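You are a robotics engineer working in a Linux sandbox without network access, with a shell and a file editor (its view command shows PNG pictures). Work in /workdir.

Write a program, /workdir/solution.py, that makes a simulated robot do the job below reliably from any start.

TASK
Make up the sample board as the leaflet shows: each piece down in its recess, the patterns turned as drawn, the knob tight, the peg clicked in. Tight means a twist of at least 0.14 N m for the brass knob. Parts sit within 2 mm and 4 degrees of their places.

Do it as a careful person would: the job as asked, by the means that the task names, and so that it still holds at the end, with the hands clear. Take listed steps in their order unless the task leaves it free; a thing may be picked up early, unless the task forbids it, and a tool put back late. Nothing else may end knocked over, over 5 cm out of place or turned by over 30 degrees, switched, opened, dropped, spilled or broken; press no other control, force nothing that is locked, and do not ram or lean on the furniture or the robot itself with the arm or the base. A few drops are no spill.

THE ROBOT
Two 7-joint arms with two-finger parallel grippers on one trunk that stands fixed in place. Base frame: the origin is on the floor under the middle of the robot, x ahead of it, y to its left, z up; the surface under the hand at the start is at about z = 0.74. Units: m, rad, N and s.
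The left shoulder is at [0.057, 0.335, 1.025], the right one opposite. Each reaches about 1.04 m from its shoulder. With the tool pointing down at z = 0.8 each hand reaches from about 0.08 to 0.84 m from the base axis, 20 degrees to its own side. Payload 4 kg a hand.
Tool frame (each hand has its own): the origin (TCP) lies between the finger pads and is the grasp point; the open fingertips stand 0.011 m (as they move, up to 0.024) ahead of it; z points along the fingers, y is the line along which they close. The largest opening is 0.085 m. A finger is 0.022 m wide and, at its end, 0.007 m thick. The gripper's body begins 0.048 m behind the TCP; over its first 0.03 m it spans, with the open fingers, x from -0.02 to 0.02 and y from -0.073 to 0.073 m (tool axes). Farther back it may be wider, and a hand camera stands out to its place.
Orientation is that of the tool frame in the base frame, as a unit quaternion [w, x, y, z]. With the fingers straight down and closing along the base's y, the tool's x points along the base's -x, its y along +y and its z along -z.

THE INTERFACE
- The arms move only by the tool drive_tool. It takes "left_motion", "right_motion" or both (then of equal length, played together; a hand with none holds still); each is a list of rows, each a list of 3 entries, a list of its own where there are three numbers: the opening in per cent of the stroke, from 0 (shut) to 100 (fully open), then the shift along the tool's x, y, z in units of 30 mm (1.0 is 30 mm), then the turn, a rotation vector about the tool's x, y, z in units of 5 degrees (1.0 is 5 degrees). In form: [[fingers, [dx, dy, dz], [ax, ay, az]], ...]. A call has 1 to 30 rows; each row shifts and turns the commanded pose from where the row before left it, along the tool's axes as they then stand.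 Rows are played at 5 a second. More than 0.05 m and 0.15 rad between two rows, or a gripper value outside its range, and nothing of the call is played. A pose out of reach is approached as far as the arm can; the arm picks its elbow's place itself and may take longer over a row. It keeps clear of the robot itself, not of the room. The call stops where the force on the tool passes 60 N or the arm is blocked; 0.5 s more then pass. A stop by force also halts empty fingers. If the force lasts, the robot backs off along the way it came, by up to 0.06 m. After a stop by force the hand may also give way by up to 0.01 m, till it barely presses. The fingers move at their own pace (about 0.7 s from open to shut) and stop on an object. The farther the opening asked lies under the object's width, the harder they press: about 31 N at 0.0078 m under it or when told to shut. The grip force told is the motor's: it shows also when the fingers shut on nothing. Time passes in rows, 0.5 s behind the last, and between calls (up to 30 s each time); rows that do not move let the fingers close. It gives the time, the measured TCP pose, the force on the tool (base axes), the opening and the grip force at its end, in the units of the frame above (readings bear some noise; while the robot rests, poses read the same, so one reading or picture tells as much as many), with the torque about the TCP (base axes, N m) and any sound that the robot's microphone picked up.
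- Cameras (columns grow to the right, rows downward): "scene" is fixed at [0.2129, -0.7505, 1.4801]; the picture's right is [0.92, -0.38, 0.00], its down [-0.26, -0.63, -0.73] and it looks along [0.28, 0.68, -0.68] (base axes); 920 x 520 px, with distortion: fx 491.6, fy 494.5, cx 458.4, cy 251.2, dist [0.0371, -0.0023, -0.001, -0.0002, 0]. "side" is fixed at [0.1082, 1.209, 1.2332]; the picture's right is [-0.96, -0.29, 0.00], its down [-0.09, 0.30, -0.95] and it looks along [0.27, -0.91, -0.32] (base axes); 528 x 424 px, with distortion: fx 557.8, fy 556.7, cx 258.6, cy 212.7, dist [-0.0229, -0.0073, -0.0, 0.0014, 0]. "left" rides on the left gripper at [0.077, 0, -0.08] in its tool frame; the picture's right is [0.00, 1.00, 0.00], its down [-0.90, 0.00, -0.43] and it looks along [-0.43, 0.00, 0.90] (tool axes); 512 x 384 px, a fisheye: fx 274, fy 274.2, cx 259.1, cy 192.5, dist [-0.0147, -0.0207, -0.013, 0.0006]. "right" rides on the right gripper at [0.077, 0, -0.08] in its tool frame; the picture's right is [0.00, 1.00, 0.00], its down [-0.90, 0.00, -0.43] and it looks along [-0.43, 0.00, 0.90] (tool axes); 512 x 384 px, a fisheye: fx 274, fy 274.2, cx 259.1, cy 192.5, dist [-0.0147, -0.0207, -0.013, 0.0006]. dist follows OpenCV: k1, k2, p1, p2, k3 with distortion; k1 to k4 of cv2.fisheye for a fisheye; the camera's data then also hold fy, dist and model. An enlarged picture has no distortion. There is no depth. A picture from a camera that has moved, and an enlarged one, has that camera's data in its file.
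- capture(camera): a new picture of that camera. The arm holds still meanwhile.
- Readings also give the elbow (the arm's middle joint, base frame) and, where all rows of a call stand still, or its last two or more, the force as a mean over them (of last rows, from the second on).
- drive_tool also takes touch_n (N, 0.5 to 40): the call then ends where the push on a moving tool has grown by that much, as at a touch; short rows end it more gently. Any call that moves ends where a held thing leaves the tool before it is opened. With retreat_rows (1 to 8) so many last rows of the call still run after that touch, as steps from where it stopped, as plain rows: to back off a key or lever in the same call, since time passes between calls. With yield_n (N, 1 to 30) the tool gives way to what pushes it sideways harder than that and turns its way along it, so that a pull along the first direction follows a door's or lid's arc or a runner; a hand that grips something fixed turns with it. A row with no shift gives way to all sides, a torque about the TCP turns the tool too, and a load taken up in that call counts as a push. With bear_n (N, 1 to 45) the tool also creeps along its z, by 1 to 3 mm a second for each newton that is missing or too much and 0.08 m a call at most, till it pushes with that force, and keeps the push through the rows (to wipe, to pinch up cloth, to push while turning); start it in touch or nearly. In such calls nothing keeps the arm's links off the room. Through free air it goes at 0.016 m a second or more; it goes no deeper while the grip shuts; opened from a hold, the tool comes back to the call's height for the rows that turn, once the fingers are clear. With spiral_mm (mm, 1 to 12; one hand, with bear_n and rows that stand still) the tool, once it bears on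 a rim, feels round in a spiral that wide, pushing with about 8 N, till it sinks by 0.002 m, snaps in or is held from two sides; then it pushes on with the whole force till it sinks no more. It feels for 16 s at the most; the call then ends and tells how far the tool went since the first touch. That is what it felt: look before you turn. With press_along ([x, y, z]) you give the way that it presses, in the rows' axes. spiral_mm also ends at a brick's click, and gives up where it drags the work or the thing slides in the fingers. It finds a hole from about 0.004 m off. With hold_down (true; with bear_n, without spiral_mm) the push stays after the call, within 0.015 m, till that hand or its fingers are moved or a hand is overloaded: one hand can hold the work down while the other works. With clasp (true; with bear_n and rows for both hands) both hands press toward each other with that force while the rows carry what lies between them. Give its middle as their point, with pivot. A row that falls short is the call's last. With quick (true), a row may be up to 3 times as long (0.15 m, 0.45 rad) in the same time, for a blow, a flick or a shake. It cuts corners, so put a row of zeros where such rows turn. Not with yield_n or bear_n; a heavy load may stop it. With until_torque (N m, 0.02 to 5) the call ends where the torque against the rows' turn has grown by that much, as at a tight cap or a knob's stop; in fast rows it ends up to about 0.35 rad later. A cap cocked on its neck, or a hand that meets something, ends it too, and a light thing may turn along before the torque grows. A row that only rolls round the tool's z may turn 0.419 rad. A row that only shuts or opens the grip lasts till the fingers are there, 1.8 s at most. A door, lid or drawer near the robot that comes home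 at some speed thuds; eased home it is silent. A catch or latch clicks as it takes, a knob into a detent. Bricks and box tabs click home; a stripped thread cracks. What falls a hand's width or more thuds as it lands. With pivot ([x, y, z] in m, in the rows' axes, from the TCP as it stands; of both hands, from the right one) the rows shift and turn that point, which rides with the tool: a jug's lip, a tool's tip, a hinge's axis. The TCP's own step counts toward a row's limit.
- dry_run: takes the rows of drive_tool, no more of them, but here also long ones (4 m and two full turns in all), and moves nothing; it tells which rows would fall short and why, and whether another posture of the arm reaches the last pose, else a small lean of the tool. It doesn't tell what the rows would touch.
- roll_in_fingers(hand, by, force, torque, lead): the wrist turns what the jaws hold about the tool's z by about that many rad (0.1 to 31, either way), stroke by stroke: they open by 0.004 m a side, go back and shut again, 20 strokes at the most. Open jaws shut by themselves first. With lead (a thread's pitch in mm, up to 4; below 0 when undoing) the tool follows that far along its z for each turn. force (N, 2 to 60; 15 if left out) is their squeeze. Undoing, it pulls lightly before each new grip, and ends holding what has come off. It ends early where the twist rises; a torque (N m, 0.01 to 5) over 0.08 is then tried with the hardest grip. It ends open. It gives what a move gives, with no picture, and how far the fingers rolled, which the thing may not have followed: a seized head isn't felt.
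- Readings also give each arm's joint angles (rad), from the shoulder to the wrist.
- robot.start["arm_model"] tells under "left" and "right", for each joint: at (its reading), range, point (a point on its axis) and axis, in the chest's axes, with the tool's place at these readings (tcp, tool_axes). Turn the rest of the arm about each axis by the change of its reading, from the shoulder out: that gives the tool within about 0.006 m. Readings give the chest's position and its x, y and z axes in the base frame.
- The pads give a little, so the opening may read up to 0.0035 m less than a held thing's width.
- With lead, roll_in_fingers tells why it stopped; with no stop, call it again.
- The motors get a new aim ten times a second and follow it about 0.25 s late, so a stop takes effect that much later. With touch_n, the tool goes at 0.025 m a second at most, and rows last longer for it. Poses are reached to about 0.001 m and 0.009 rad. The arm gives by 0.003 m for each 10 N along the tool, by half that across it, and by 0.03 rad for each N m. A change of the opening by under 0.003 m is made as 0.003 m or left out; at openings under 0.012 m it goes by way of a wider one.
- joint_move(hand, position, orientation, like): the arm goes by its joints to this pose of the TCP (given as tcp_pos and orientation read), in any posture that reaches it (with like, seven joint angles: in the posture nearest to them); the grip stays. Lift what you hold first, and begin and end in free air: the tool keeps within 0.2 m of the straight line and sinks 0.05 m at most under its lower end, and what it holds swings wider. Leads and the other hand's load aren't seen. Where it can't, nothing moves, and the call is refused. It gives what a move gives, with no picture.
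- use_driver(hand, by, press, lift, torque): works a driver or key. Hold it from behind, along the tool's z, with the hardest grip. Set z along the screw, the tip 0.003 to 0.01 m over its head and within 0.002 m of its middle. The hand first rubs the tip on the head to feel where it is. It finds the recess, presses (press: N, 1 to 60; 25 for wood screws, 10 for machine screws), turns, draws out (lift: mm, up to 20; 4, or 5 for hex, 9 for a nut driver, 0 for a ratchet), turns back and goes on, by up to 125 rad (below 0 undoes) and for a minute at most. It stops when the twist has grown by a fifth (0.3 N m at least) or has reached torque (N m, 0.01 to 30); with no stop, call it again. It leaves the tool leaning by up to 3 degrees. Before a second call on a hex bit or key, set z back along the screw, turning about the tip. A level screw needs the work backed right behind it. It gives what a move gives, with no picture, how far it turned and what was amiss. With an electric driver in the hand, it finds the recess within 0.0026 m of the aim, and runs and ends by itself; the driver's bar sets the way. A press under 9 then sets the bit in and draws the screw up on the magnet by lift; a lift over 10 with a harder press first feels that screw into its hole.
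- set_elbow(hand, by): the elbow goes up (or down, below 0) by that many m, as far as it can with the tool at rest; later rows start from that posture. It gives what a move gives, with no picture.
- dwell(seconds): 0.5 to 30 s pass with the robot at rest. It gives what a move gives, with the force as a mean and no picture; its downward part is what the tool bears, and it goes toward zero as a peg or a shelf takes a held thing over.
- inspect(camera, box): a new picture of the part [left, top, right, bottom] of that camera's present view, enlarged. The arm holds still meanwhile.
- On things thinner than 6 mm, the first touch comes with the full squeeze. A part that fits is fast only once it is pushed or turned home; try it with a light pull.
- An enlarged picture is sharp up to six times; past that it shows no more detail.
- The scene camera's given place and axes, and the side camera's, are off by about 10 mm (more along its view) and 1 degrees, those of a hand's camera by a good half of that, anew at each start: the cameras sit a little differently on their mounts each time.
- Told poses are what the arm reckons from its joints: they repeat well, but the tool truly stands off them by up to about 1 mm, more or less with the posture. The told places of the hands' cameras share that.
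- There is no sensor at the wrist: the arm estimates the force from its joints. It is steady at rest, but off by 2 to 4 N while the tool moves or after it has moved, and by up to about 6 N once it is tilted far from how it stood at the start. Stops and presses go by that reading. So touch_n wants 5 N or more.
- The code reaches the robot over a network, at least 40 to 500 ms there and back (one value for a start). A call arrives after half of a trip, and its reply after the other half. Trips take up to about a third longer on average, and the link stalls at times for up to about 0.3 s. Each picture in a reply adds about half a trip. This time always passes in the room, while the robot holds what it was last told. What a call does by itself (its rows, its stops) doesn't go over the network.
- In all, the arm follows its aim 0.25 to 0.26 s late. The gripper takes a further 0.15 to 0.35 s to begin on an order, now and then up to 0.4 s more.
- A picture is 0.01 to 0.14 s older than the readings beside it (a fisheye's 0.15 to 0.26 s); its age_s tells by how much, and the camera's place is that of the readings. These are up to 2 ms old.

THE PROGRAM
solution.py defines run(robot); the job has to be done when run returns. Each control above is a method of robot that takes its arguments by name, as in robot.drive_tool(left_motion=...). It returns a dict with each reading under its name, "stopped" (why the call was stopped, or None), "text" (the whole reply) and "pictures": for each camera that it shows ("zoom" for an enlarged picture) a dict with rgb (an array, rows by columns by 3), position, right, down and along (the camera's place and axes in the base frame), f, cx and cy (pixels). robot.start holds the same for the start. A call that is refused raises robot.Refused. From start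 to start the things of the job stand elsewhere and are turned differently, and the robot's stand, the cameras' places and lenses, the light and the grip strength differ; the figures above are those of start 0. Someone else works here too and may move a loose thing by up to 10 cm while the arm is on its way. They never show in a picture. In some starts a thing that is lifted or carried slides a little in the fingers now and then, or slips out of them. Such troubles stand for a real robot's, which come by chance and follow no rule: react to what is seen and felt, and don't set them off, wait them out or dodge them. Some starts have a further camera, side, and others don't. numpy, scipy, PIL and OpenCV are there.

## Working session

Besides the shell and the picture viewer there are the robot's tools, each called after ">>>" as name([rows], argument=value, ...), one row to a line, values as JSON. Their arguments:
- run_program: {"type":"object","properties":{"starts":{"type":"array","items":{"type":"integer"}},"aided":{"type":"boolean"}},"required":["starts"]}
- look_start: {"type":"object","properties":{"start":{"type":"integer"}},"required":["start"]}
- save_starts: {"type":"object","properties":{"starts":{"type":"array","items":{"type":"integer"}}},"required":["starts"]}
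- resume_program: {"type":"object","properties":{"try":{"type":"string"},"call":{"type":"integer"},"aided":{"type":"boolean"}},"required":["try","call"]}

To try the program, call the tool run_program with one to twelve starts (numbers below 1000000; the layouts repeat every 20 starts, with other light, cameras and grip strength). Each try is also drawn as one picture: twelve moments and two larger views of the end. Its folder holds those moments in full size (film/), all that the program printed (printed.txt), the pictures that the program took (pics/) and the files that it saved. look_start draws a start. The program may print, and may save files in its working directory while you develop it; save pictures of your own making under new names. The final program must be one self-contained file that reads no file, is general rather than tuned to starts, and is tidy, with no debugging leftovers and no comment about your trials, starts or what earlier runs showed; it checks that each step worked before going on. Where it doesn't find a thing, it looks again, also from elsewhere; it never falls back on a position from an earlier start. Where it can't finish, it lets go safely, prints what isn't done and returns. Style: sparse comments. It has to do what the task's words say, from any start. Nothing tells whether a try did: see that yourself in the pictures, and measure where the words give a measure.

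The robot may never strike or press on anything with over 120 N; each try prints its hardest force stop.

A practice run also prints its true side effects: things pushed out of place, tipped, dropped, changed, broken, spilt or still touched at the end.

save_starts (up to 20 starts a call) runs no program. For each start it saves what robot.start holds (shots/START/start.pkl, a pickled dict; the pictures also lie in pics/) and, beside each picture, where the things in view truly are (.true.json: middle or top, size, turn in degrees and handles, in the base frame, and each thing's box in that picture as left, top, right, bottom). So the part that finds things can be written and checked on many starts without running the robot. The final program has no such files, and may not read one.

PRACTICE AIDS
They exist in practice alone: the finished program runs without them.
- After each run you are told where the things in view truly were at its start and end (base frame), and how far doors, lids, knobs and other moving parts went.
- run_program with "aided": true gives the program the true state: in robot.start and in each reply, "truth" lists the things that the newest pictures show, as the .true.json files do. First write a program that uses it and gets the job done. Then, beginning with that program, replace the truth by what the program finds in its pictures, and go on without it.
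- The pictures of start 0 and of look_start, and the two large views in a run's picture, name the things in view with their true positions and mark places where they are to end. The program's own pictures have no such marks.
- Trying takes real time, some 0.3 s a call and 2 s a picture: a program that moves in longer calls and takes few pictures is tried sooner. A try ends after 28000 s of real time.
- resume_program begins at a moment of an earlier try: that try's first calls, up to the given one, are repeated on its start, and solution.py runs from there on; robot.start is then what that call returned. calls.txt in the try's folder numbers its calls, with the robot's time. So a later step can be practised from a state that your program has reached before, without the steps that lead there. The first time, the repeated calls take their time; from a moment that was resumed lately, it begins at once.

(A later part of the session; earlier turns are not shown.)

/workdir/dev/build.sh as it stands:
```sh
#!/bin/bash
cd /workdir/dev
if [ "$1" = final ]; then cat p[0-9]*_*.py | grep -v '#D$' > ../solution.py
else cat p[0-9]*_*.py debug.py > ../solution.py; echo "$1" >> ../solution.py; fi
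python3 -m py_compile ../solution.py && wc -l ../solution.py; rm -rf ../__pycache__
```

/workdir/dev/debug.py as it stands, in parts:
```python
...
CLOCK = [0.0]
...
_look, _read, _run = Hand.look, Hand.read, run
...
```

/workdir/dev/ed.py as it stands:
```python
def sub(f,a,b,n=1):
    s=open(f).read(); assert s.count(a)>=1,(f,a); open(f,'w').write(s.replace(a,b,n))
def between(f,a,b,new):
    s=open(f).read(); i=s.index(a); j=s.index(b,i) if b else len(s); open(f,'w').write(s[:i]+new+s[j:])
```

```bash
cd /workdir/dev && cat p7_job.py | head -c 29000
```

```text
# ---------------------------------------------------------------- the job

def reconcile(sightings, guess, height):
    """The correction of a camera's mount, and the pose of the board, on which several sightings agree."""
    def misfit(x):
        correction, board = nudged(np.eye(4), x[:6]), nudged(guess, x[6:])
        errors = [apply(told @ correction @ seen, patch) - apply(board, patch) for told, seen, patch in sightings]
        return np.r_[np.ravel(errors) / MM, x[:6] / 0.02, (board[2, 3] - height) / 1e-5, board[:2, 2] / 1e-4]

    best = least_squares(misfit, np.zeros(12), x_scale=1e-3)
    note('reconcile', np.abs(best.fun[:-9]).max(), nudged(guess, best.x[6:])[:3, 3] / MM, best.x[:6] / MM)  #D
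    if np.abs(best.fun).max() > 2.5:
        raise Trouble("the board has been moved")
    return nudged(np.eye(4), best.x[:6]), nudged(guess, best.x[6:])


class Job:
    def __init__(self, robot):
        self.robot = robot
        self.hands = [Hand(robot, name) for name in ("left", "right")]
        self.steps = [[Slot(*entry) for entry in step] for step in STEPS]
        self.bench = Bench(shift(0.5, 0, 0.74 + BOARD_HEIGHT) @ turn(-90 * DEG * Z))
        self.unsure, self.doubted, self.setbacks = None, False, 0

    def park(self, hand):
        if not hand.parked:
            self.travel(hand, hand.over(hand.shoulder + hand.rest, np.clip(hand.last_joint, -2.5, 2.5)))
            hand.parked = True

    def use(self, hand):
        self.park(self.hands[hand is self.hands[0]])
        hand.parked = False

    def lifted(self, hand, T, like=()):
        """The pose, raised until the hand clears all parts in it, or in all the poses given."""
        low = min(lowest(hand.solids(P)) for P in like or [T])
        tops = [apply(part.T, part.shape.corners)[:, 2].max() for part in self.bench.loose]
        return shift(z=max(0, max([self.bench.board[2, 3] + 0.032] + tops) + 6 * MM - low)) @ T

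    def travel(self, hand, goal):
        """Takes the hand to a pose, over the parts and round the leaflet."""
        bench = self.bench
        hand.unwind()
        start, end = self.lifted(hand, hand.aim), self.lifted(hand, goal)
        first, options = len(hand.route([start])), []
        for back in (0, 0.05, 0.1, 0.15, 0.2):
            via = [shift(*-back * bench.board[:3, 1]) @ T for T in (start, end)]
            via = [hand.within_reach(self.lifted(hand, T, hand.route([start] + via)[first:]), 0.728) for T in via]
            room = min(gap(hand.solids(T), bench.leaflet) for T in hand.route([start] + via)[first:] + [end])
            options.append((back / 50 - room, back, via))
            if room > 0.015:
                break
        hand.move(start, *min(options)[2], end, goal)

    # ------------------------------------------------------------ getting to know the bench

    def seek_board(self):
        """Looks for the board from high above, and from elsewhere if need be; returns the picture that shows it."""
        bench = self.bench
        for aside in ((0, 0, 0), (-0.1, -0.12, 0), (-0.1, 0.12, 0), (0.08, 0, 0)):
            tag('seek')  #D
            view, = self.close_looks(bench.board[:3, 3] + aside, 0.25, 1)
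            T, support = bench.find_board(view, 0.22, 40)
            note('seek', support, (T - bench.board)[:3, 3] / MM); keep(board=T)  #D
            if support > 0.55:
                bench.move_board(T)
                return view
        raise Trouble("the board was not found")

    def sight_board(self, hand, stances):
        """The board from the next stance that shows it: the camera's told pose, the board's in the camera, a patch of it."""
        bench = self.bench
        middle = bench.board[:3, 3] + 0.04 * unit((hand.shoulder - bench.board[:3, 3]) * (1, 1, 0))
        for roll, dx, dy in stances:
            hand.width = STROKE
            hand.move(hand.over(middle + (0.055 * dx, 0.055 * dy * hand.side, 0.13), hand.side * roll * DEG))
            tag('cal')  #D
            view = hand.look(apply(hand.at, 0.13 * Z), 0.11)
            T, support = bench.find_board(view, 0.035, 2)
            keep(board=T)  #D
            if support > 0.8:
                points = raster(T, 0.13, 0.13, 5 * MM)
                hand.greys.append(sample(view.rgb, view.project(points))[view.sees(points)])
                return view.tool @ MOUNT, inv(view.T) @ T, apply(inv(T), hand.at[:3, 3]) * (1, 1, 0) + slab(120, 120, 0)
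        raise Trouble("the board is not where it was")

    def calibrate(self, hand):
        """Finds how the hand's camera sits on its mount, and where exactly the board is."""
        bench = self.bench
        self.use(hand)
        stances = iter(((-135, -1, -1), (-45, 1, 1), (45, -1, 1), (135, 1, -1), (90, 0, 0), (0, -1, 0)))
        sightings = [self.sight_board(hand, stances) for _ in range(3)]
        _, board = reconcile(sightings, bench.board, bench.board[2, 3])
        spot = apply(board, (-0.08 * hand.side, -0.079, tip_length(0)))
        touch = tool_pose(spot, heading(-hand.side * board[:3, 0]))
        hand.width = 0
        hand.move(backed(touch, 0.06), backed(touch, 0.018))
        felt = hand.feel(backed(touch, -0.012))
        height = hand.at[2, 3] - tip_length(0)
        hand.move(backed(touch, 0.08))
        if not felt:
            raise Trouble("the board was not felt")
        hand.correction, bench.board = reconcile(sightings + [self.sight_board(hand, stances)], board, height)

    def sweep(self, hand, spread=1.0):
        """Pictures of the hand's side of the table."""
        self.use(hand)
        hand.width, views = STROKE, []
        for dx, dy in ((0.11, 0.24), (0, 0.24), (-0.11, 0.24), (-0.11, 0.42), (0, 0.42), (0.11, 0.42)):
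            place = self.bench.board[:3, 3] + (dx * spread, (0.33 + (dy - 0.33) * spread ** 2) * hand.side, 0.26)
            self.travel(hand, hand.over(place, -hand.side * 150 * DEG / spread))
            views.append(hand.look(apply(hand.at, (-0.01, 0, 0.26)), 0.2))
        return views

    def close_looks(self, place, radius, count=2):
        """Pictures of a place from near by and from different sides."""
        hand = min(self.hands, key=lambda h: norm(h.shoulder - place) + 0.08 * h.parked)
        self.use(hand)
        hand.width, views, facings = STROKE, [], []
        for _ in range(count):
            options = []
            for facing, higher in itertools.product(np.arange(0, 360, 15) * DEG, (0, 0.06, 0.15)):
                wish = tool_pose(place + 0.025 * compass(facing) + (0.04 + radius + higher) * Z, facing)
                tool = hand.within_reach(wish)
                cost = (min(hand.strain(tool), 20) + (norm((tool - wish)[:3, 3]) + higher) / 0.03
                        + abs(hand.posture(tool)[2] - hand.last_joint) / 3
                        + sum(3 * max(0, 1.9 - abs(wrap(facing - f))) for f in facings))
                options.append((cost, tool, facing))
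            choice = cheapest(options, lambda T, _: 0 if gap(hand.solids(T), self.bench.leaflet) > 0.012 else np.inf)
            if not choice:
                raise Trouble("the leaflet is in the way")
            facings.append(choice[1])
            self.travel(hand, choice[0])
            views.append(hand.look(place, radius))
        return views

    def locate(self, kind, place):
        """Looks closely for a part at a place, in any stance; tells whether it is there."""
        tag('locate', kind=kind, place=place)  #D
        radius, count, enough = (0.05, 2, 0.42) if kind in LYING else (0.075, 3, 0.55)
        part, support = self.bench.find_in_any_stance(kind, place, self.close_looks(place, radius, count), 0.024)
        if part: note('  locate', kind, support, part.place / MM, tilt(part.T) / DEG, (part.place - place) / MM); keep(fit=part.T)  #D
        if support > enough:
            self.bench.loose.append(part)
        return support > enough

    def take_stock(self, plans, views):
        self.bench.find_slabs(plans, views)
        for kind in self.bench.missing()[::-1]:
            if kind != "trim":
                any(self.locate(kind, place) for place in self.bench.leads(kind, plans[0], views))
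        note('missing', self.bench.missing())  #D

    def explore(self):
        views, boards = [], []
        self.seek_board()
        for hand in sorted(self.hands, key=lambda h: h.parked):
            if not self.attempt(self.calibrate, hand):
                self.seek_board()
                self.calibrate(hand)
            views += self.sweep(hand)
            boards.append(self.bench.board)
        plan = Plan(views, boards[0], 0.62, 0.36)
        self.bench.find_leaflet(plan, views)
        self.bench.find_mats(plan, boards)
        self.take_stock([plan], views)

    def search_near(self, place):
        frame = shift(*place[:2], self.bench.board[2, 3])
        if BOARD.distance(apply(inv(self.bench.board), frame[:3, 3])) < 0.02:
            self.seek_board()
        tag('near', place=place)  #D
        views = self.close_looks(frame[:3, 3], 0.16, 3)
        self.take_stock([Plan(views, shift(z=higher) @ frame, 0.22, 0.22) for higher in (0, STACKED)], views)

    def search_table(self, spread):
        views, board = [self.seek_board()], self.bench.board
        tag('table')  #D
        views += self.close_looks(board[:3, 3], 0.18)
        for hand in sorted(self.hands, key=lambda h: h.parked):
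            views += self.sweep(hand, spread)
        self.take_stock([Plan(views, board, 0.75, 0.4), Plan(views, shift(z=STACKED) @ board, 0.2, 0.2)], views)

    # ------------------------------------------------------------ moving parts

    def pick(self, hand, part, hold):
        bench, place = self.bench, part.place
        self.use(hand)
        hand.tried.append(hold)
        note('PICK', hand.name, part.kind, place / MM, 'lean', hold.lean, hold.cost)  #D
        hand.width = crowding(bench, part, part.T @ hold.T, hold.width, PICK_SPARES)[1]
        self.travel(hand, backed(part.T @ hold.T, 0.05))
        tag('pick', kind=part.kind, T=part.T)  #D
        if not bench.refind(part, hand.look(place, 0.03 + part.shape.size.max() / 2)):
            raise Trouble(f"the {part.kind} is no longer where it was", place)
        grip = part.T @ hold.T
        tightness, opening = crowding(bench, part, shift(z=0.5 * MM) @ grip, hold.width, PICK_SPARES)
        if tightness == np.inf:
            raise Trouble(f"the {part.kind} needs another hold")
        hand.width = opening
        hand.move(backed(grip, 0.035))
        touched = hand.feel(grip, force=8, step=5 * MM) and norm((hand.at - grip)[:3, 3]) > 2 * MM
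        if not touched:
            hand.grip(hold.width - 9 * MM)
        note(' grip', touched, hand.opening / MM, hand.force, (hand.at - grip)[:3, 3] / MM, tightness)  #D
        if not -4.5 * MM < hand.opening - hold.width < 2.5 * MM:
            hand.grip(opening)
            hand.move(backed(grip, 0.05))
            bench.loose.remove(part)
            raise Trouble(f"the fingers did not get hold of the {part.kind}", place)
        bench.loose.remove(part)
        hand.part, hand.hold, hand.grasp = part, hold, hold.squared(inv(hand.at) @ part.T)
        for listener in self.hands:
            listener.heard = ""

    def see_held(self, hand, radius, lower=0.0):
        """Looks how the part sits in the fingers; returns the picture and the part's pose in it.

        lower: how much lower than it looks the part has been felt to hang."""
        shape = hand.part.shape
        tag('hover', kind=hand.part.kind, T=hand.at @ hand.grasp)  #D
        view = hand.look(apply(hand.at, hand.grasp[:3, 3] + radius / 4 * X), radius)
        # Against a fitted part, the held one's edges are lost.
        view.blockers += placed(self.bench.fitted) if hand.part.flat else []
        starts = [view.tool @ shift(dx * MM, 0, dz * MM) @ hand.grasp for dx in (0, 5, -5) for dz in (0, 4)]
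        # The pads keep a flat part lined up, but now and then it pivots between them.
        slacks = [(0.02, 0.5 * MM, 0.02, 0.005, pivot, 0.01) for pivot in (0.5, 0.008)] if hand.part.flat else [FREE]
        fits = [best_fit(shape, starts, [view], (4, 3, 2, 1.5), (1.2, 1, 1), slack, axes=view.tool) for slack in slacks]
        (T, support), (square, square_support) = fits[0], fits[-1]
        if support < square_support + 0.1 and norm(rotvec(T @ inv(square))) > 3 * DEG:
            T, support = square, square_support
        sight = view.eye - T[:3, 3]
        T = shift(*sight * (EDGE_SHRINK * hand.part.flat - lower / sight[2])) @ T
        change = inv(view.tool) @ T; keep(fit=T)  #D
        note(' held', support, (change - hand.grasp)[:3, 3] / MM, rotvec(change @ inv(hand.grasp)) / DEG)  #D
        if support > 0.35:
            hand.grasp = inv(view.tool) @ T
        return view, view.tool @ hand.grasp

    def set_down(self, hand, T):
        part = hand.part
        note('SET DOWN', part.kind, T[:3, 3] / MM, tilt(T) / DEG)  #D
        self.travel(hand, shift(z=0.025) @ T @ hand.hold.T)
        self.see_held(hand, 0.03 + part.shape.size.max() / 2)
        goal = T @ inv(hand.grasp)
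        hand.move(shift(z=0.015) @ goal)
        hand.feel(shift(z=-0.015) @ goal)
        note(' touch', (hand.at - goal)[:3, 3] / MM)  #D
        hand.let_go()
        self.unsure = T[:3, 3]
        hand.rise(0.05)
        if part.flat:
            self.bench.loose.append(Part(part.kind, T))
        if part.flat or self.locate(part.kind, T[:3, 3]):
            self.unsure = None

    def line_up(self, hand, seat, lower):
        """Brings the held part over its seat; returns the board's pose as seen together with the part."""
        bench, part = self.bench, hand.part
        self.travel(hand, self.lifted(hand, bench.board @ seat @ inv(hand.grasp)))
        view, held = self.see_held(hand, 0.085 if part.flat else 0.045, lower)
        board, support = bench.board_in(view, [(part.shape, held)])
        if not part.flat:
            shape, at = LANDMARKS[part.kind]
            T, found = fit(shape, board @ at, [view], (3, 2, 1.5, 1, 1), (2 * MM, 2 * MM) + (1e-5,) * 4, [(part.shape, held)])
            note(' landmark', found, (T - board @ at)[:3, 3] / MM); keep(board=T @ inv(at))  #D
            board, support = T @ inv(at), max(support, found)
        if support < (0.3 if self.doubted else 0.55):
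            self.doubted = True
            raise Trouble(f"the place for the {part.kind} is not where it was", apply(bench.board, seat[:3, 3]))
        return board

    def insert(self, hand, seat):
        """Lowers the held part until it has found its way in; returns its seat as seen."""
        part, lower = hand.part, 0.0
        rim, entered, force = FITS.get(part.kind, FITS["flat"])
        for attempt in range(4):
            seen = self.line_up(hand, seat, lower) @ seat
            home = seen @ inv(hand.grasp)
            if crowding(self.bench, part, shift(z=2.5 * MM) @ home, hand.hold.width, (2,))[0] == np.inf:
                raise Trouble(f"the {part.kind} has slid too far in the fingers", home[:3, 3])
            hand.move(shift(z=rim + 0.009) @ home)
            hand.feel(shift(z=entered - 9 * MM) @ home, force=force)
            note(' touch', (hand.at - home)[:3, 3] / MM, rotvec(hand.at @ inv(home)) / DEG, hand.force)  #D
            if hand.at[2, 3] - home[2, 3] > entered and attempt > 0:
                hand.feel_round(force)
                note(' spiral', (hand.at - home)[:3, 3] / MM, rotvec(hand.at @ inv(home)) / DEG, hand.force)  #D
            if hand.at[2, 3] - home[2, 3] < entered:
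                return seen
            if attempt == 0 and MM < (early := hand.at[2, 3] - home[2, 3] - rim) < 5 * MM:
                lower = early
        raise Trouble(f"the {part.kind} does not go in", home[:3, 3])

    def poise(self, place, width):
        """Brings the handiest hand upright over a place; returns it and its pose at that place."""
        options = [(hand.strain(tool) + hand.parked + abs(hand.posture(tool)[2] - hand.last_joint) / 3, hand, tool)
                   for hand in self.hands for tool in (tool_pose(place, a * DEG) for a in range(0, 360, 30))]
        choice = cheapest(options, lambda _, tool: crowding(self.bench, None, tool, width, (1,))[0])
        if not choice:
            raise Trouble("there is no room for the fingers")
        hand, tool = choice
        self.use(hand)
        hand.width = width
        self.travel(hand, backed(tool, 0.015))
        return choice

    def tighten(self, seat, hand, tool):
        """Screws the knob down the stud; tells whether it is tight. A knob that binds early is undone a turn."""
        shape, tight = SHAPES["knob"], False
        for _ in range(10):
            tag('screw', kind='knob', T=seat)  #D
            view = hand.look(seat[:3, 3], 0.045)
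            starts = [shift(z=height * MM) @ seat for height in (0, 3, 6, 9)]
            T, support = best_fit(shape, starts, [view], (3, 2, 1.5), (1.2, 1, 1), (1 * MM, 1 * MM, 0.01, 0.1, 0.1, 0.1))
            height = T[2, 3] - seat[2, 3]
            note(' screw', support, (T - seat)[:3, 3] / MM, tilt(T) / DEG, tight); keep(fit=T)  #D
            if support < 0.4 or tight and height < 2 * MM:
                return tight
            hand.move(shift(z=height) @ tool)
            if tight:
                hand.roll(-1, 2 * TIGHT)
            tight = hand.roll(2, TIGHT)
        return False

    def clicked(self):
        return any(sound in hand.heard for hand in self.hands for sound in ("snap", "click"))

    def click(self, seat):
        """Presses on the peg's head with shut fingers; tells whether it clicked."""
        hand, tool = self.poise(seat[:3, 3] + (SHAPES["peg"].size[2] / 2 + tip_length(0)) * Z, 0)
        hand.feel(backed(tool, -0.022), backed(tool, 0.01), force=32)
        note(' pressed', (hand.at - tool)[:3, 3] / MM, hand.heard)  #D
        hand.rise(0.05)
        return self.clicked()

    def is_seated(self, part, views=None):
        """Whether the part is seen to lie down in its place, in these views or else in closer ones."""
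        tag('check', kind=part.kind, T=part.T)  #D
        looks = views or self.close_looks(part.place, 0.04 + part.shape.size.max() / 2)
        T, support = best_fit(part.shape, [part.T], looks, (4, 3, 2, 1.5), (1.2, 1, 1),
                              (2 * MM, 2 * MM, 5 * MM, 0.2, 0.2, 0.05), placed(self.bench.parts(but=part)))
        off = apply(T, part.shape.corners) - apply(part.T, part.shape.corners)
        note(' seated', support, off.mean(0) / MM, off[:, 2].max() / MM, tilt(T) / DEG, part.shows_in(looks)); keep(fit=T)  #D
        down = off[:, 2].max() < (4.2 if part.kind == "peg" else 2.8) * MM
        true = support > 0.4 and down and norm(off.mean(0)[:2]) < 4.5 * MM and part.shows_in(looks)
        return true or bool(views) and self.is_seated(part)

    def sign_off(self, slot, part, tight, views=None):
        """Counts a part as fitted once it is down in its place and fast."""
        if not self.is_seated(part, views):
            raise Trouble(f"the {part.kind} is not down in its place", part.place)
        if not (part.flat or tight or part.kind == "peg" and (self.clicked() or self.click(part.T))):
            raise Trouble(f"the {part.kind} is not fast", part.place)
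        slot.part, self.unsure, self.doubted, self.setbacks = part, None, False, 0
        self.bench.fitted.append(part)
        for hand in self.hands:
            hand.tried.clear()

    def fit_part(self, hand, slot, seat):
        part = Part(slot.kind, self.bench.board @ seat)
        seen = self.insert(hand, seat)
        hand.let_go()
        self.unsure = part.place
        tight = part.kind == "knob" and self.tighten(seen, hand, seen @ hand.hold.T)
        hand.rise(0.05)
        tag('check', kind=part.kind, T=part.T)  #D
        self.sign_off(slot, part, tight, [hand.look(part.place, 0.04 + part.shape.size.max() / 2)])

    def adopt(self, slot, found, seat):
        """Finishes a part that was found in its place already."""
        part, tight = Part(slot.kind, self.bench.board @ seat), False
        note('ADOPT', part.kind)  #D
        self.bench.loose.remove(found)
        self.unsure, slot.adoptions = part.place, slot.adoptions + 1
        if part.kind == "knob":
            upright = next(hold for hold in HOLDS["knob"] if hold.final)
            hand, tool = self.poise((part.T @ upright.T)[:3, 3], upright.width + 12 * MM)
            tight = self.tighten(part.T, hand, tool)
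            hand.rise(0.05)
        self.sign_off(slot, part, tight)

    # ------------------------------------------------------------ the steps

    def advance(self, slots, idle):
        """Makes one move toward filling one of the slots."""
        bench, kind = self.bench, slots[0].kind
        planner = Planner(bench, self.hands, slots)
        if holding := [hand for hand in self.hands if hand.part]:
            self.put_aside(holding[0], planner)
        elif self.setbacks > 3:
            self.setbacks, bench.loose = 0, [part for part in bench.loose if not part.flat and part.kind != kind]
            self.search_table(1)
        elif self.unsure is not None:
            place, self.unsure = self.unsure, None
            self.search_near(place)
            if bench.missing():
                self.search_table(1)
        elif not any(part.kind == kind for part in bench.loose):
            self.search_table(1 + 0.15 * ((idle + 1) % 4))
        elif lodged := planner.lodged():
            self.adopt(*lodged)
        elif not (self.act(planner) or self.act(Planner(bench, self.hands, slots, daring=True))):
            part = next(part for part in bench.loose if part.kind == kind)
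            bench.loose.remove(part)
            raise Trouble(f"the {kind} cannot be taken hold of", part.place)

    def act(self, planner):
        """Fits a part, or else prepares for that; tells whether either could be planned."""
        if choice := planner.direct():
            hand, part, hold, slot, seat = choice
            self.pick(hand, part, hold)
            self.fit_part(hand, slot, seat)
        elif choice := planner.preparation():
            part, hand, hold, T = choice
            self.pick(hand, part, hold)
            self.set_down(hand, T)
        return bool(choice)

    def put_aside(self, hand, planner):
        choice = planner.detour(hand.part, [(0, hand, hand.hold)])
        self.set_down(hand, choice[2] if choice else hand.part.T)

    def attempt(self, action, *arguments):
        """Carries an action out; tells whether it went without trouble."""
        try:
            action(*arguments)
            return True
        except (Trouble, self.robot.Refused) as trouble:
            note('TROUBLE', trouble)  #D
            print(f"Setback: {trouble}")
            self.setbacks += 1
            if getattr(trouble, "place", None) is not None:
                self.unsure = trouble.place
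            return False

    def fill(self, slots):
        """Fills slots of one kind, for as long as there is progress."""
        idle = 0
        while (empty := [slot for slot in slots if not slot.part]) and idle < 30:
            self.attempt(self.advance, empty, idle)
            idle = 0 if any(slot.part for slot in empty) else idle + 1

    def review(self, slots):
        """Looks over the board and takes note of any part that is no longer in its place."""
        bench = self.bench
        views = [self.seek_board()]
        for slot in slots:
            if slot.part and not (slot.part.flat and slot.part.shows_in(views) or self.is_seated(slot.part)):
                print(f"Setback: the {slot.kind} has left its place")
                bench.fitted.remove(slot.part)
                self.unsure, slot.part = slot.part.place, None

    def complete(self, slots):
        for _ in range(3):
            for _, group in itertools.groupby(slots, key=lambda slot: slot.kind):
                self.fill(list(group))
            if not all(slot.part for slot in slots):
                break
            if self.attempt(self.review, slots) and all(slot.part for slot in slots):
                return True
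        return False

    def withdraw(self, hand):
        """Puts down what the hand may still hold where it came from, and takes the hand out of the way."""
        if hand.part:
            self.set_down(hand, hand.part.T)
        self.park(hand)

    def work(self):
        slots, done = [], any(self.attempt(self.explore) for _ in range(3))
        for step in self.steps:
            if ONLY: step = [slot for slot in step if slot.kind in ONLY]  #D
            slots += step
            if not step: continue  #D
            done = done and self.complete(slots)
        for hand in 2 * sorted(self.hands, key=lambda h: not h.part):
            self.attempt(self.withdraw, hand)
        left = [slot.kind for slot in slots if not slot.part] or ["the last check"]
        print("The sample board is made up." if done else f"Not done: {', '.join(left)}.")


def run(robot):
    job = Job(robot)
    JOBS.append(job)  #D
    job.work()
```

```bash
cd /workdir/dev && cat debug.py && ./build.sh "" && ls /workdir/runs | tail -20 && grep -n -E "short|TROUBLE" /workdir/runs/020_start125/notes.txt | head -5 | cut -c1-250; awk '$0 ~ / 31[0-9]\./' /workdir/runs/020_start125/calls.txt | head -20 | cut -c1-150
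```

```text
import pickle, time, traceback
np.set_printoptions(precision=1, suppress=True, linewidth=200)
LOG, JOBS, TAG, NOTES = [], [], {}, []
CLOCK = [0.0]
ONLY = None
STANCE = []
def note(*items):
    NOTES.append('%5.0f ' % CLOCK[0] + ' '.join('%.2f' % i if isinstance(i, (float, np.floating)) else str(i) for i in items))
def tag(name, **more):
    TAG.clear(); TAG.update(more, tag=name)
def keep(**more):
    LOG[-1].update(more)
_look, _read, _run = Hand.look, Hand.read, run
def look(self, point, radius):
    v = _look(self, point, radius)
    b = JOBS[0].bench
    LOG.append(dict(TAG, hand=self.name, tool=v.tool, opening=self.opening, correction=self.correction, gain=v.gain, time=CLOCK[0],
                    bench=b and (b.board, [(m.size, T) for m, T in b.mats], [T for _, T in b.leaflet], [(p.kind, p.T) for p in b.loose], [(p.kind, p.T) for p in b.fitted])))
    return v
def read(self, reply):
    _read(self, reply); CLOCK[0] = reply['time_s']
    lines = [l for l in reply['text'].splitlines() if not l.startswith(('left_', 'right_', 'chest', 'time_s', 'left joints', 'right joints'))]
    text = ' / '.join(lines)
    if 'changed by as much' in text: text = text.replace(reply['stopped'] or '', 'TOUCH')
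    if text and CLOCK[0] > 0: TEXTS.append('%5.0f ' % CLOCK[0] + text)
TEXTS = []
Hand.look, Hand.read = look, read
def run(robot):
    t0 = time.process_time()
    try:
        _run(robot)
    except Exception:
        print(traceback.format_exc()[-700:])
    finally:
        print('sim %.0f cpu %.0f' % (CLOCK[0], time.process_time() - t0))
        pickle.dump((LOG, None), open('log.pkl', 'wb'))
        open('notes.txt', 'w').write('\n'.join(NOTES) + '\n')
        open('texts.txt', 'w').write('\n'.join(TEXTS) + '\n')
1822 ../solution.py
018_start50
018_start7
018_start90
019_start50
020_start120
020_start121
020_start122
020_start123
020_start124
020_start125
020_start126
020_start127
020_start128
020_start129
020_start130
020_start50
021_start123
021_start125
021_start46
021_start50
60:  200 TROUBLE the white tile slipped out of the fingers
94:  293 TROUBLE the white tile is no longer where it was
100:  317   short left [-27.   86.9   0.9] [ -2.1   1.6 -13.9] None [ 3.1 -1.3  1.6  1.8  1.2  1.6 -0.3] [ 48.1  87.9 -56.1  11.8]
101:  318   short left [-26.   86.9   0.9] [ -2.1   1.7 -13.9] None [ 3.1 -1.2  1.7  1.8  1.2  1.5 -0.3] [ 48.2  88.  -56.5  11.5]
102:  318   short left [-25.1  86.3   0.6] [ -2.1   1.7 -14. ] None [ 3.1 -1.3  1.6  1.8  1.2  1.6 -0.4] [ 48.3  88.1 -56.4  11.5]
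184 311.3 s drive_tool
185 312.8 s drive_tool
186 316.7 s drive_tool
187 317.5 s drive_tool
188 318.3 s drive_tool
```

```bash
cd /workdir/dev && grep -l UNWIND /workdir/runs/02*/notes.txt; sed -n 92,101p /workdir/runs/020_start125/notes.txt | cut -c1-200; grep -n short /workdir/runs/020_start50/notes.txt | head -2; awk '$0 ~ / 6[23][0-9]\./' /workdir/runs/020_start50/calls.txt | head -20 | cut -c1-150
./build.sh "
def run(robot):
    robot.start.setdefault('arm_model', {'left': {'point': [0, [0.057, 0.335, 0.0]]}, 'right': {'point': [0, [0.057, -0.335, 0.0]]}})
    for name in ('left', 'right'):
        h = Hand(robot, name)
        h.width = max(0, h.opening - 0.009) if robot.start[name + '_grip_force'] > 5 else h.opening
        print(name, h.joints, h.at[:3, 3] / MM, h.opening)
        try:
            h.unwind()
        except Exception as e:
            print('EXC', e)
        print(name, h.joints, h.at[:3, 3] / MM, h.opening)
    print(NOTES, TEXTS)
"
```

```text
/workdir/runs/021_start46/notes.txt
  290 PICK left white tile [330.7 370.8 750.8] lean -20 2.00
  293  refind 0.20 [-7.9  2.9 -0.1] 14.41 12.71
  293 TROUBLE the white tile is no longer where it was
  303   found white tile [302.4 450.1 746. ] 0.46
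  303 missing []
  303 PICK left white tile [302.4 450.1 746. ] lean -10 1.00
  308  refind 0.81 [ 0.4 -0.3  0.1] 0.46 0.14
  313  grip False 45.20 [-1.  -0.4  0.4] [0.1 0.  0.1] 0.00
  317   short left [-27.   86.9   0.9] [ -2.1   1.6 -13.9] None [ 3.1 -1.3  1.6  1.8  1.2  1.6 -0.3] [ 48.1  87.9 -56.1  11.8]
  318   short left [-26.   86.9   0.9] [ -2.1   1.7 -13.9] None [ 3.1 -1.2  1.7  1.8  1.2  1.5 -0.3] [ 48.2  88.  -56.5  11.5]
187:  635   short right [20.3 75.1  5.5] [-2.8  0.1 -2.3] None [-3.1 -1.1 -1.6  2.1 -1.1  1.5  1.8] [37.8 69.8 77.  20.5]
188:  636   short right [20.9 74.4  5.8] [-2.8  0.1 -2.3] None [-3.1 -1.1 -1.6  2.1 -1.1  1.5  1.8] [37.9 70.1 77.  20.5]
377 620.6 s drive_tool
378 622.2 s drive_tool
379 624.6 s drive_tool
380 624.7 s inspect
381 625.8 s drive_tool
382 628.3 s drive_tool
383 629.6 s drive_tool
384 630.8 s drive_tool
385 630.9 s inspect
386 634.9 s drive_tool
387 635.7 s drive_tool
388 636.5 s drive_tool
389 639.6 s drive_tool
390 639.7 s inspect
1835 ../solution.py
```

>>> resume_program(try="020_start125", call=185, aided=true)

```text
start 125: the program ran to its end; ended at 321 s after 2 calls; force stops 0; side effects: sb white00 is still touched; picture: runs/022_start125/film.png
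truly, at the start (base frame, m): sample board middle [0.488, -0.06, 0.755], turned -90.0 degrees; white tile middle [0.332, 0.37, 0.752], turned 175.0 degrees; white tile middle [0.369, -0.385, 0.755], turned -89.0 degrees; white tile middle [0.384, 0.129, 0.755], turned 89.0 degrees; white tile middle [0.507, -0.513, 0.755], turned -6.0 degrees; white tile middle [0.527, 0.193, 0.755], turned 30.0 degrees; white tile middle [0.402, -0.281, 0.755], turned 40.0 degrees; white tile middle [0.466, 0.382, 0.755], turned -22.0 degrees; white tile middle [0.382, -0.519, 0.755], turned 55.0 degrees; brass trim middle [0.591, 0.301, 0.755], turned 98.0 degrees; patterned tile middle [0.353, 0.26, 0.755], turned 91.0 degrees; patterned tile middle [0.321, -0.26, 0.754], turned 20.0 degrees; patterned tile middle [0.457, 0.178, 0.755], turned -90.0 degrees; patterned tile middle [0.444, -0.383, 0.755], turned -89.0 degrees; cream paint sample middle [0.517, -0.297, 0.755], turned -89.0 degrees; yellow paint sample middle [0.614, 0.153, 0.755], turned -51.0 degrees
truly, at the end (base frame, m): sample board middle [0.488, -0.06, 0.755], turned -90.0 degrees; white tile middle [0.307, 0.449, 0.962], turned 173.0 degrees; white tile middle [0.44, -0.055, 0.76], turned 0.0 degrees; white tile middle [0.441, 0.045, 0.76], turned 90.0 degrees; white tile middle [0.377, -0.105, 0.76], turned 90.0 degrees; white tile middle [0.378, 0.045, 0.76], turned 0.0 degrees; white tile middle [0.378, -0.055, 0.76], turned 90.0 degrees; white tile middle [0.378, -0.005, 0.76], turned -90.0 degrees; white tile middle [0.441, -0.106, 0.76], turned 90.0 degrees; brass trim middle [0.485, -0.031, 0.76], turned 90.0 degrees; patterned tile middle [0.353, 0.26, 0.755], turned 91.0 degrees; patterned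 tile middle [0.321, -0.26, 0.754], turned 20.0 degrees; patterned tile middle [0.457, 0.178, 0.755], turned -90.0 degrees; patterned tile middle [0.444, -0.383, 0.755], turned -89.0 degrees; cream paint sample middle [0.517, -0.297, 0.755], turned -89.0 degrees; yellow paint sample middle [0.614, 0.153, 0.755], turned -51.0 degrees
left [ 2.4 -0.6  2.7  2.3  0.7  0.5 -0.2] [301.9 450.  769.4] 0.0452
left [-0.1 -0.   0.4  2.1  0.   1.1  0.6] [301.9 449.7 984.5] 0.0452
right [-0.2  0.2  0.5  1.8 -0.1  1.2  1. ] [ 365.3 -545.1 1006.5] 0.0508
right [-0.2  0.2  0.5  1.8 -0.1  1.2  1. ] [ 365.3 -545.1 1006.5] 0.0508
['  313 UNWIND left [ 2.4 -0.6  2.7  2.3  0.7  0.5 -0.2]', '  321  unwound [-0.1 -0.   0.4  2.1  0.   1.1  0.6]'] []
```

>>> resume_program(try="020_start50", call=384, aided=true)

```text
start 50: the program ran to its end; ended at 631 s after 0 calls; force stops 0; side effects: none; picture: runs/023_start50/film.png
truly, at the start (base frame, m): sample board middle [0.422, -0.104, 0.755], turned -87.0 degrees; white tile middle [0.47, 0.246, 0.755], turned -171.0 degrees; white tile middle [0.456, -0.344, 0.755], turned -92.0 degrees; white tile middle [0.317, 0.09, 0.755], turned 94.0 degrees; white tile middle [0.497, -0.54, 0.755], turned 92.0 degrees; white tile middle [0.374, 0.198, 0.755], turned 6.0 degrees; white tile middle [0.296, -0.508, 0.755], turned 10.0 degrees; white tile middle [0.386, 0.309, 0.755], turned 177.0 degrees; white tile middle [0.388, -0.568, 0.753], turned 167.0 degrees; brass trim middle [0.537, 0.198, 0.755], turned -91.0 degrees; patterned tile middle [0.285, 0.167, 0.755], turned -156.0 degrees; patterned tile middle [0.266, -0.317, 0.752], turned -135.0 degrees; patterned tile middle [0.386, 0.115, 0.755], turned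 -91.0 degrees; patterned tile middle [0.449, -0.433, 0.755], turned -134.0 degrees; cream paint sample middle [0.516, -0.301, 0.755], turned 88.0 degrees; yellow paint sample middle [0.474, 0.154, 0.755], turned -144.0 degrees
truly, at the end (base frame, m): sample board middle [0.422, -0.104, 0.755], turned -87.0 degrees; white tile middle [0.307, -0.005, 0.76], turned -177.0 degrees; white tile middle [0.37, -0.001, 0.76], turned 3.0 degrees; white tile middle [0.375, -0.101, 0.76], turned 93.0 degrees; white tile middle [0.372, -0.051, 0.76], turned -177.0 degrees; white tile middle [0.312, -0.105, 0.76], turned 3.0 degrees; white tile middle [0.315, -0.154, 0.76], turned 93.0 degrees; white tile middle [0.377, -0.151, 0.76], turned 93.0 degrees; white tile middle [0.31, -0.054, 0.76], turned -87.0 degrees; brass trim middle [0.418, -0.074, 0.76], turned -87.0 degrees; patterned tile middle [0.464, -0.097, 0.76], turned 93.0 degrees; patterned tile middle [0.459, 0.003, 0.76], turned 3.0 degrees; patterned tile middle [0.462, -0.046, 0.76], turned -87.0 degrees; patterned tile middle [0.467, -0.147, 0.76], turned -177.0 degrees; cream paint sample middle [0.521, -0.002, 0.76], turned 93.0 degrees; yellow paint sample middle [0.524, -0.069, 0.76], turned -87.0 degrees
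left [ 0.1  0.3  1.   1.8 -0.2  1.2  1.2] [ 362.1  545.5 1005.6] 0.0293
left [ 0.1  0.3  1.   1.8 -0.2  1.2  1.2] [ 362.1  545.5 1005.6] 0.0293
right [-2.2 -0.7 -2.1  2.1 -0.8  0.9  0.6] [ 406.4 -213.   834. ] 0.0463
right [-2.2 -0.7 -2.1  2.1 -0.8  0.9  0.6] [ 406.4 -213.   834. ] 0.0463
[] []
```

```bash
cd /workdir/dev && python3 - <<'E'
from ed import *
sub('debug.py', "    _read(self, reply); CLOCK[0] = reply['time_s']\n", "    _read(self, reply); CLOCK[0] = reply['time_s']\n    JOINTS.append([CLOCK[0], self.side, *self.joints])\n")
sub('debug.py', "TEXTS = []\n", "TEXTS, JOINTS = [], []\n")
sub('debug.py', "        open('notes.txt', 'w')", "        np.save('joints.npy', np.array(JOINTS))\n        open('notes.txt', 'w')")
E
./build.sh ""
```

```text
1824 ../solution.py
```

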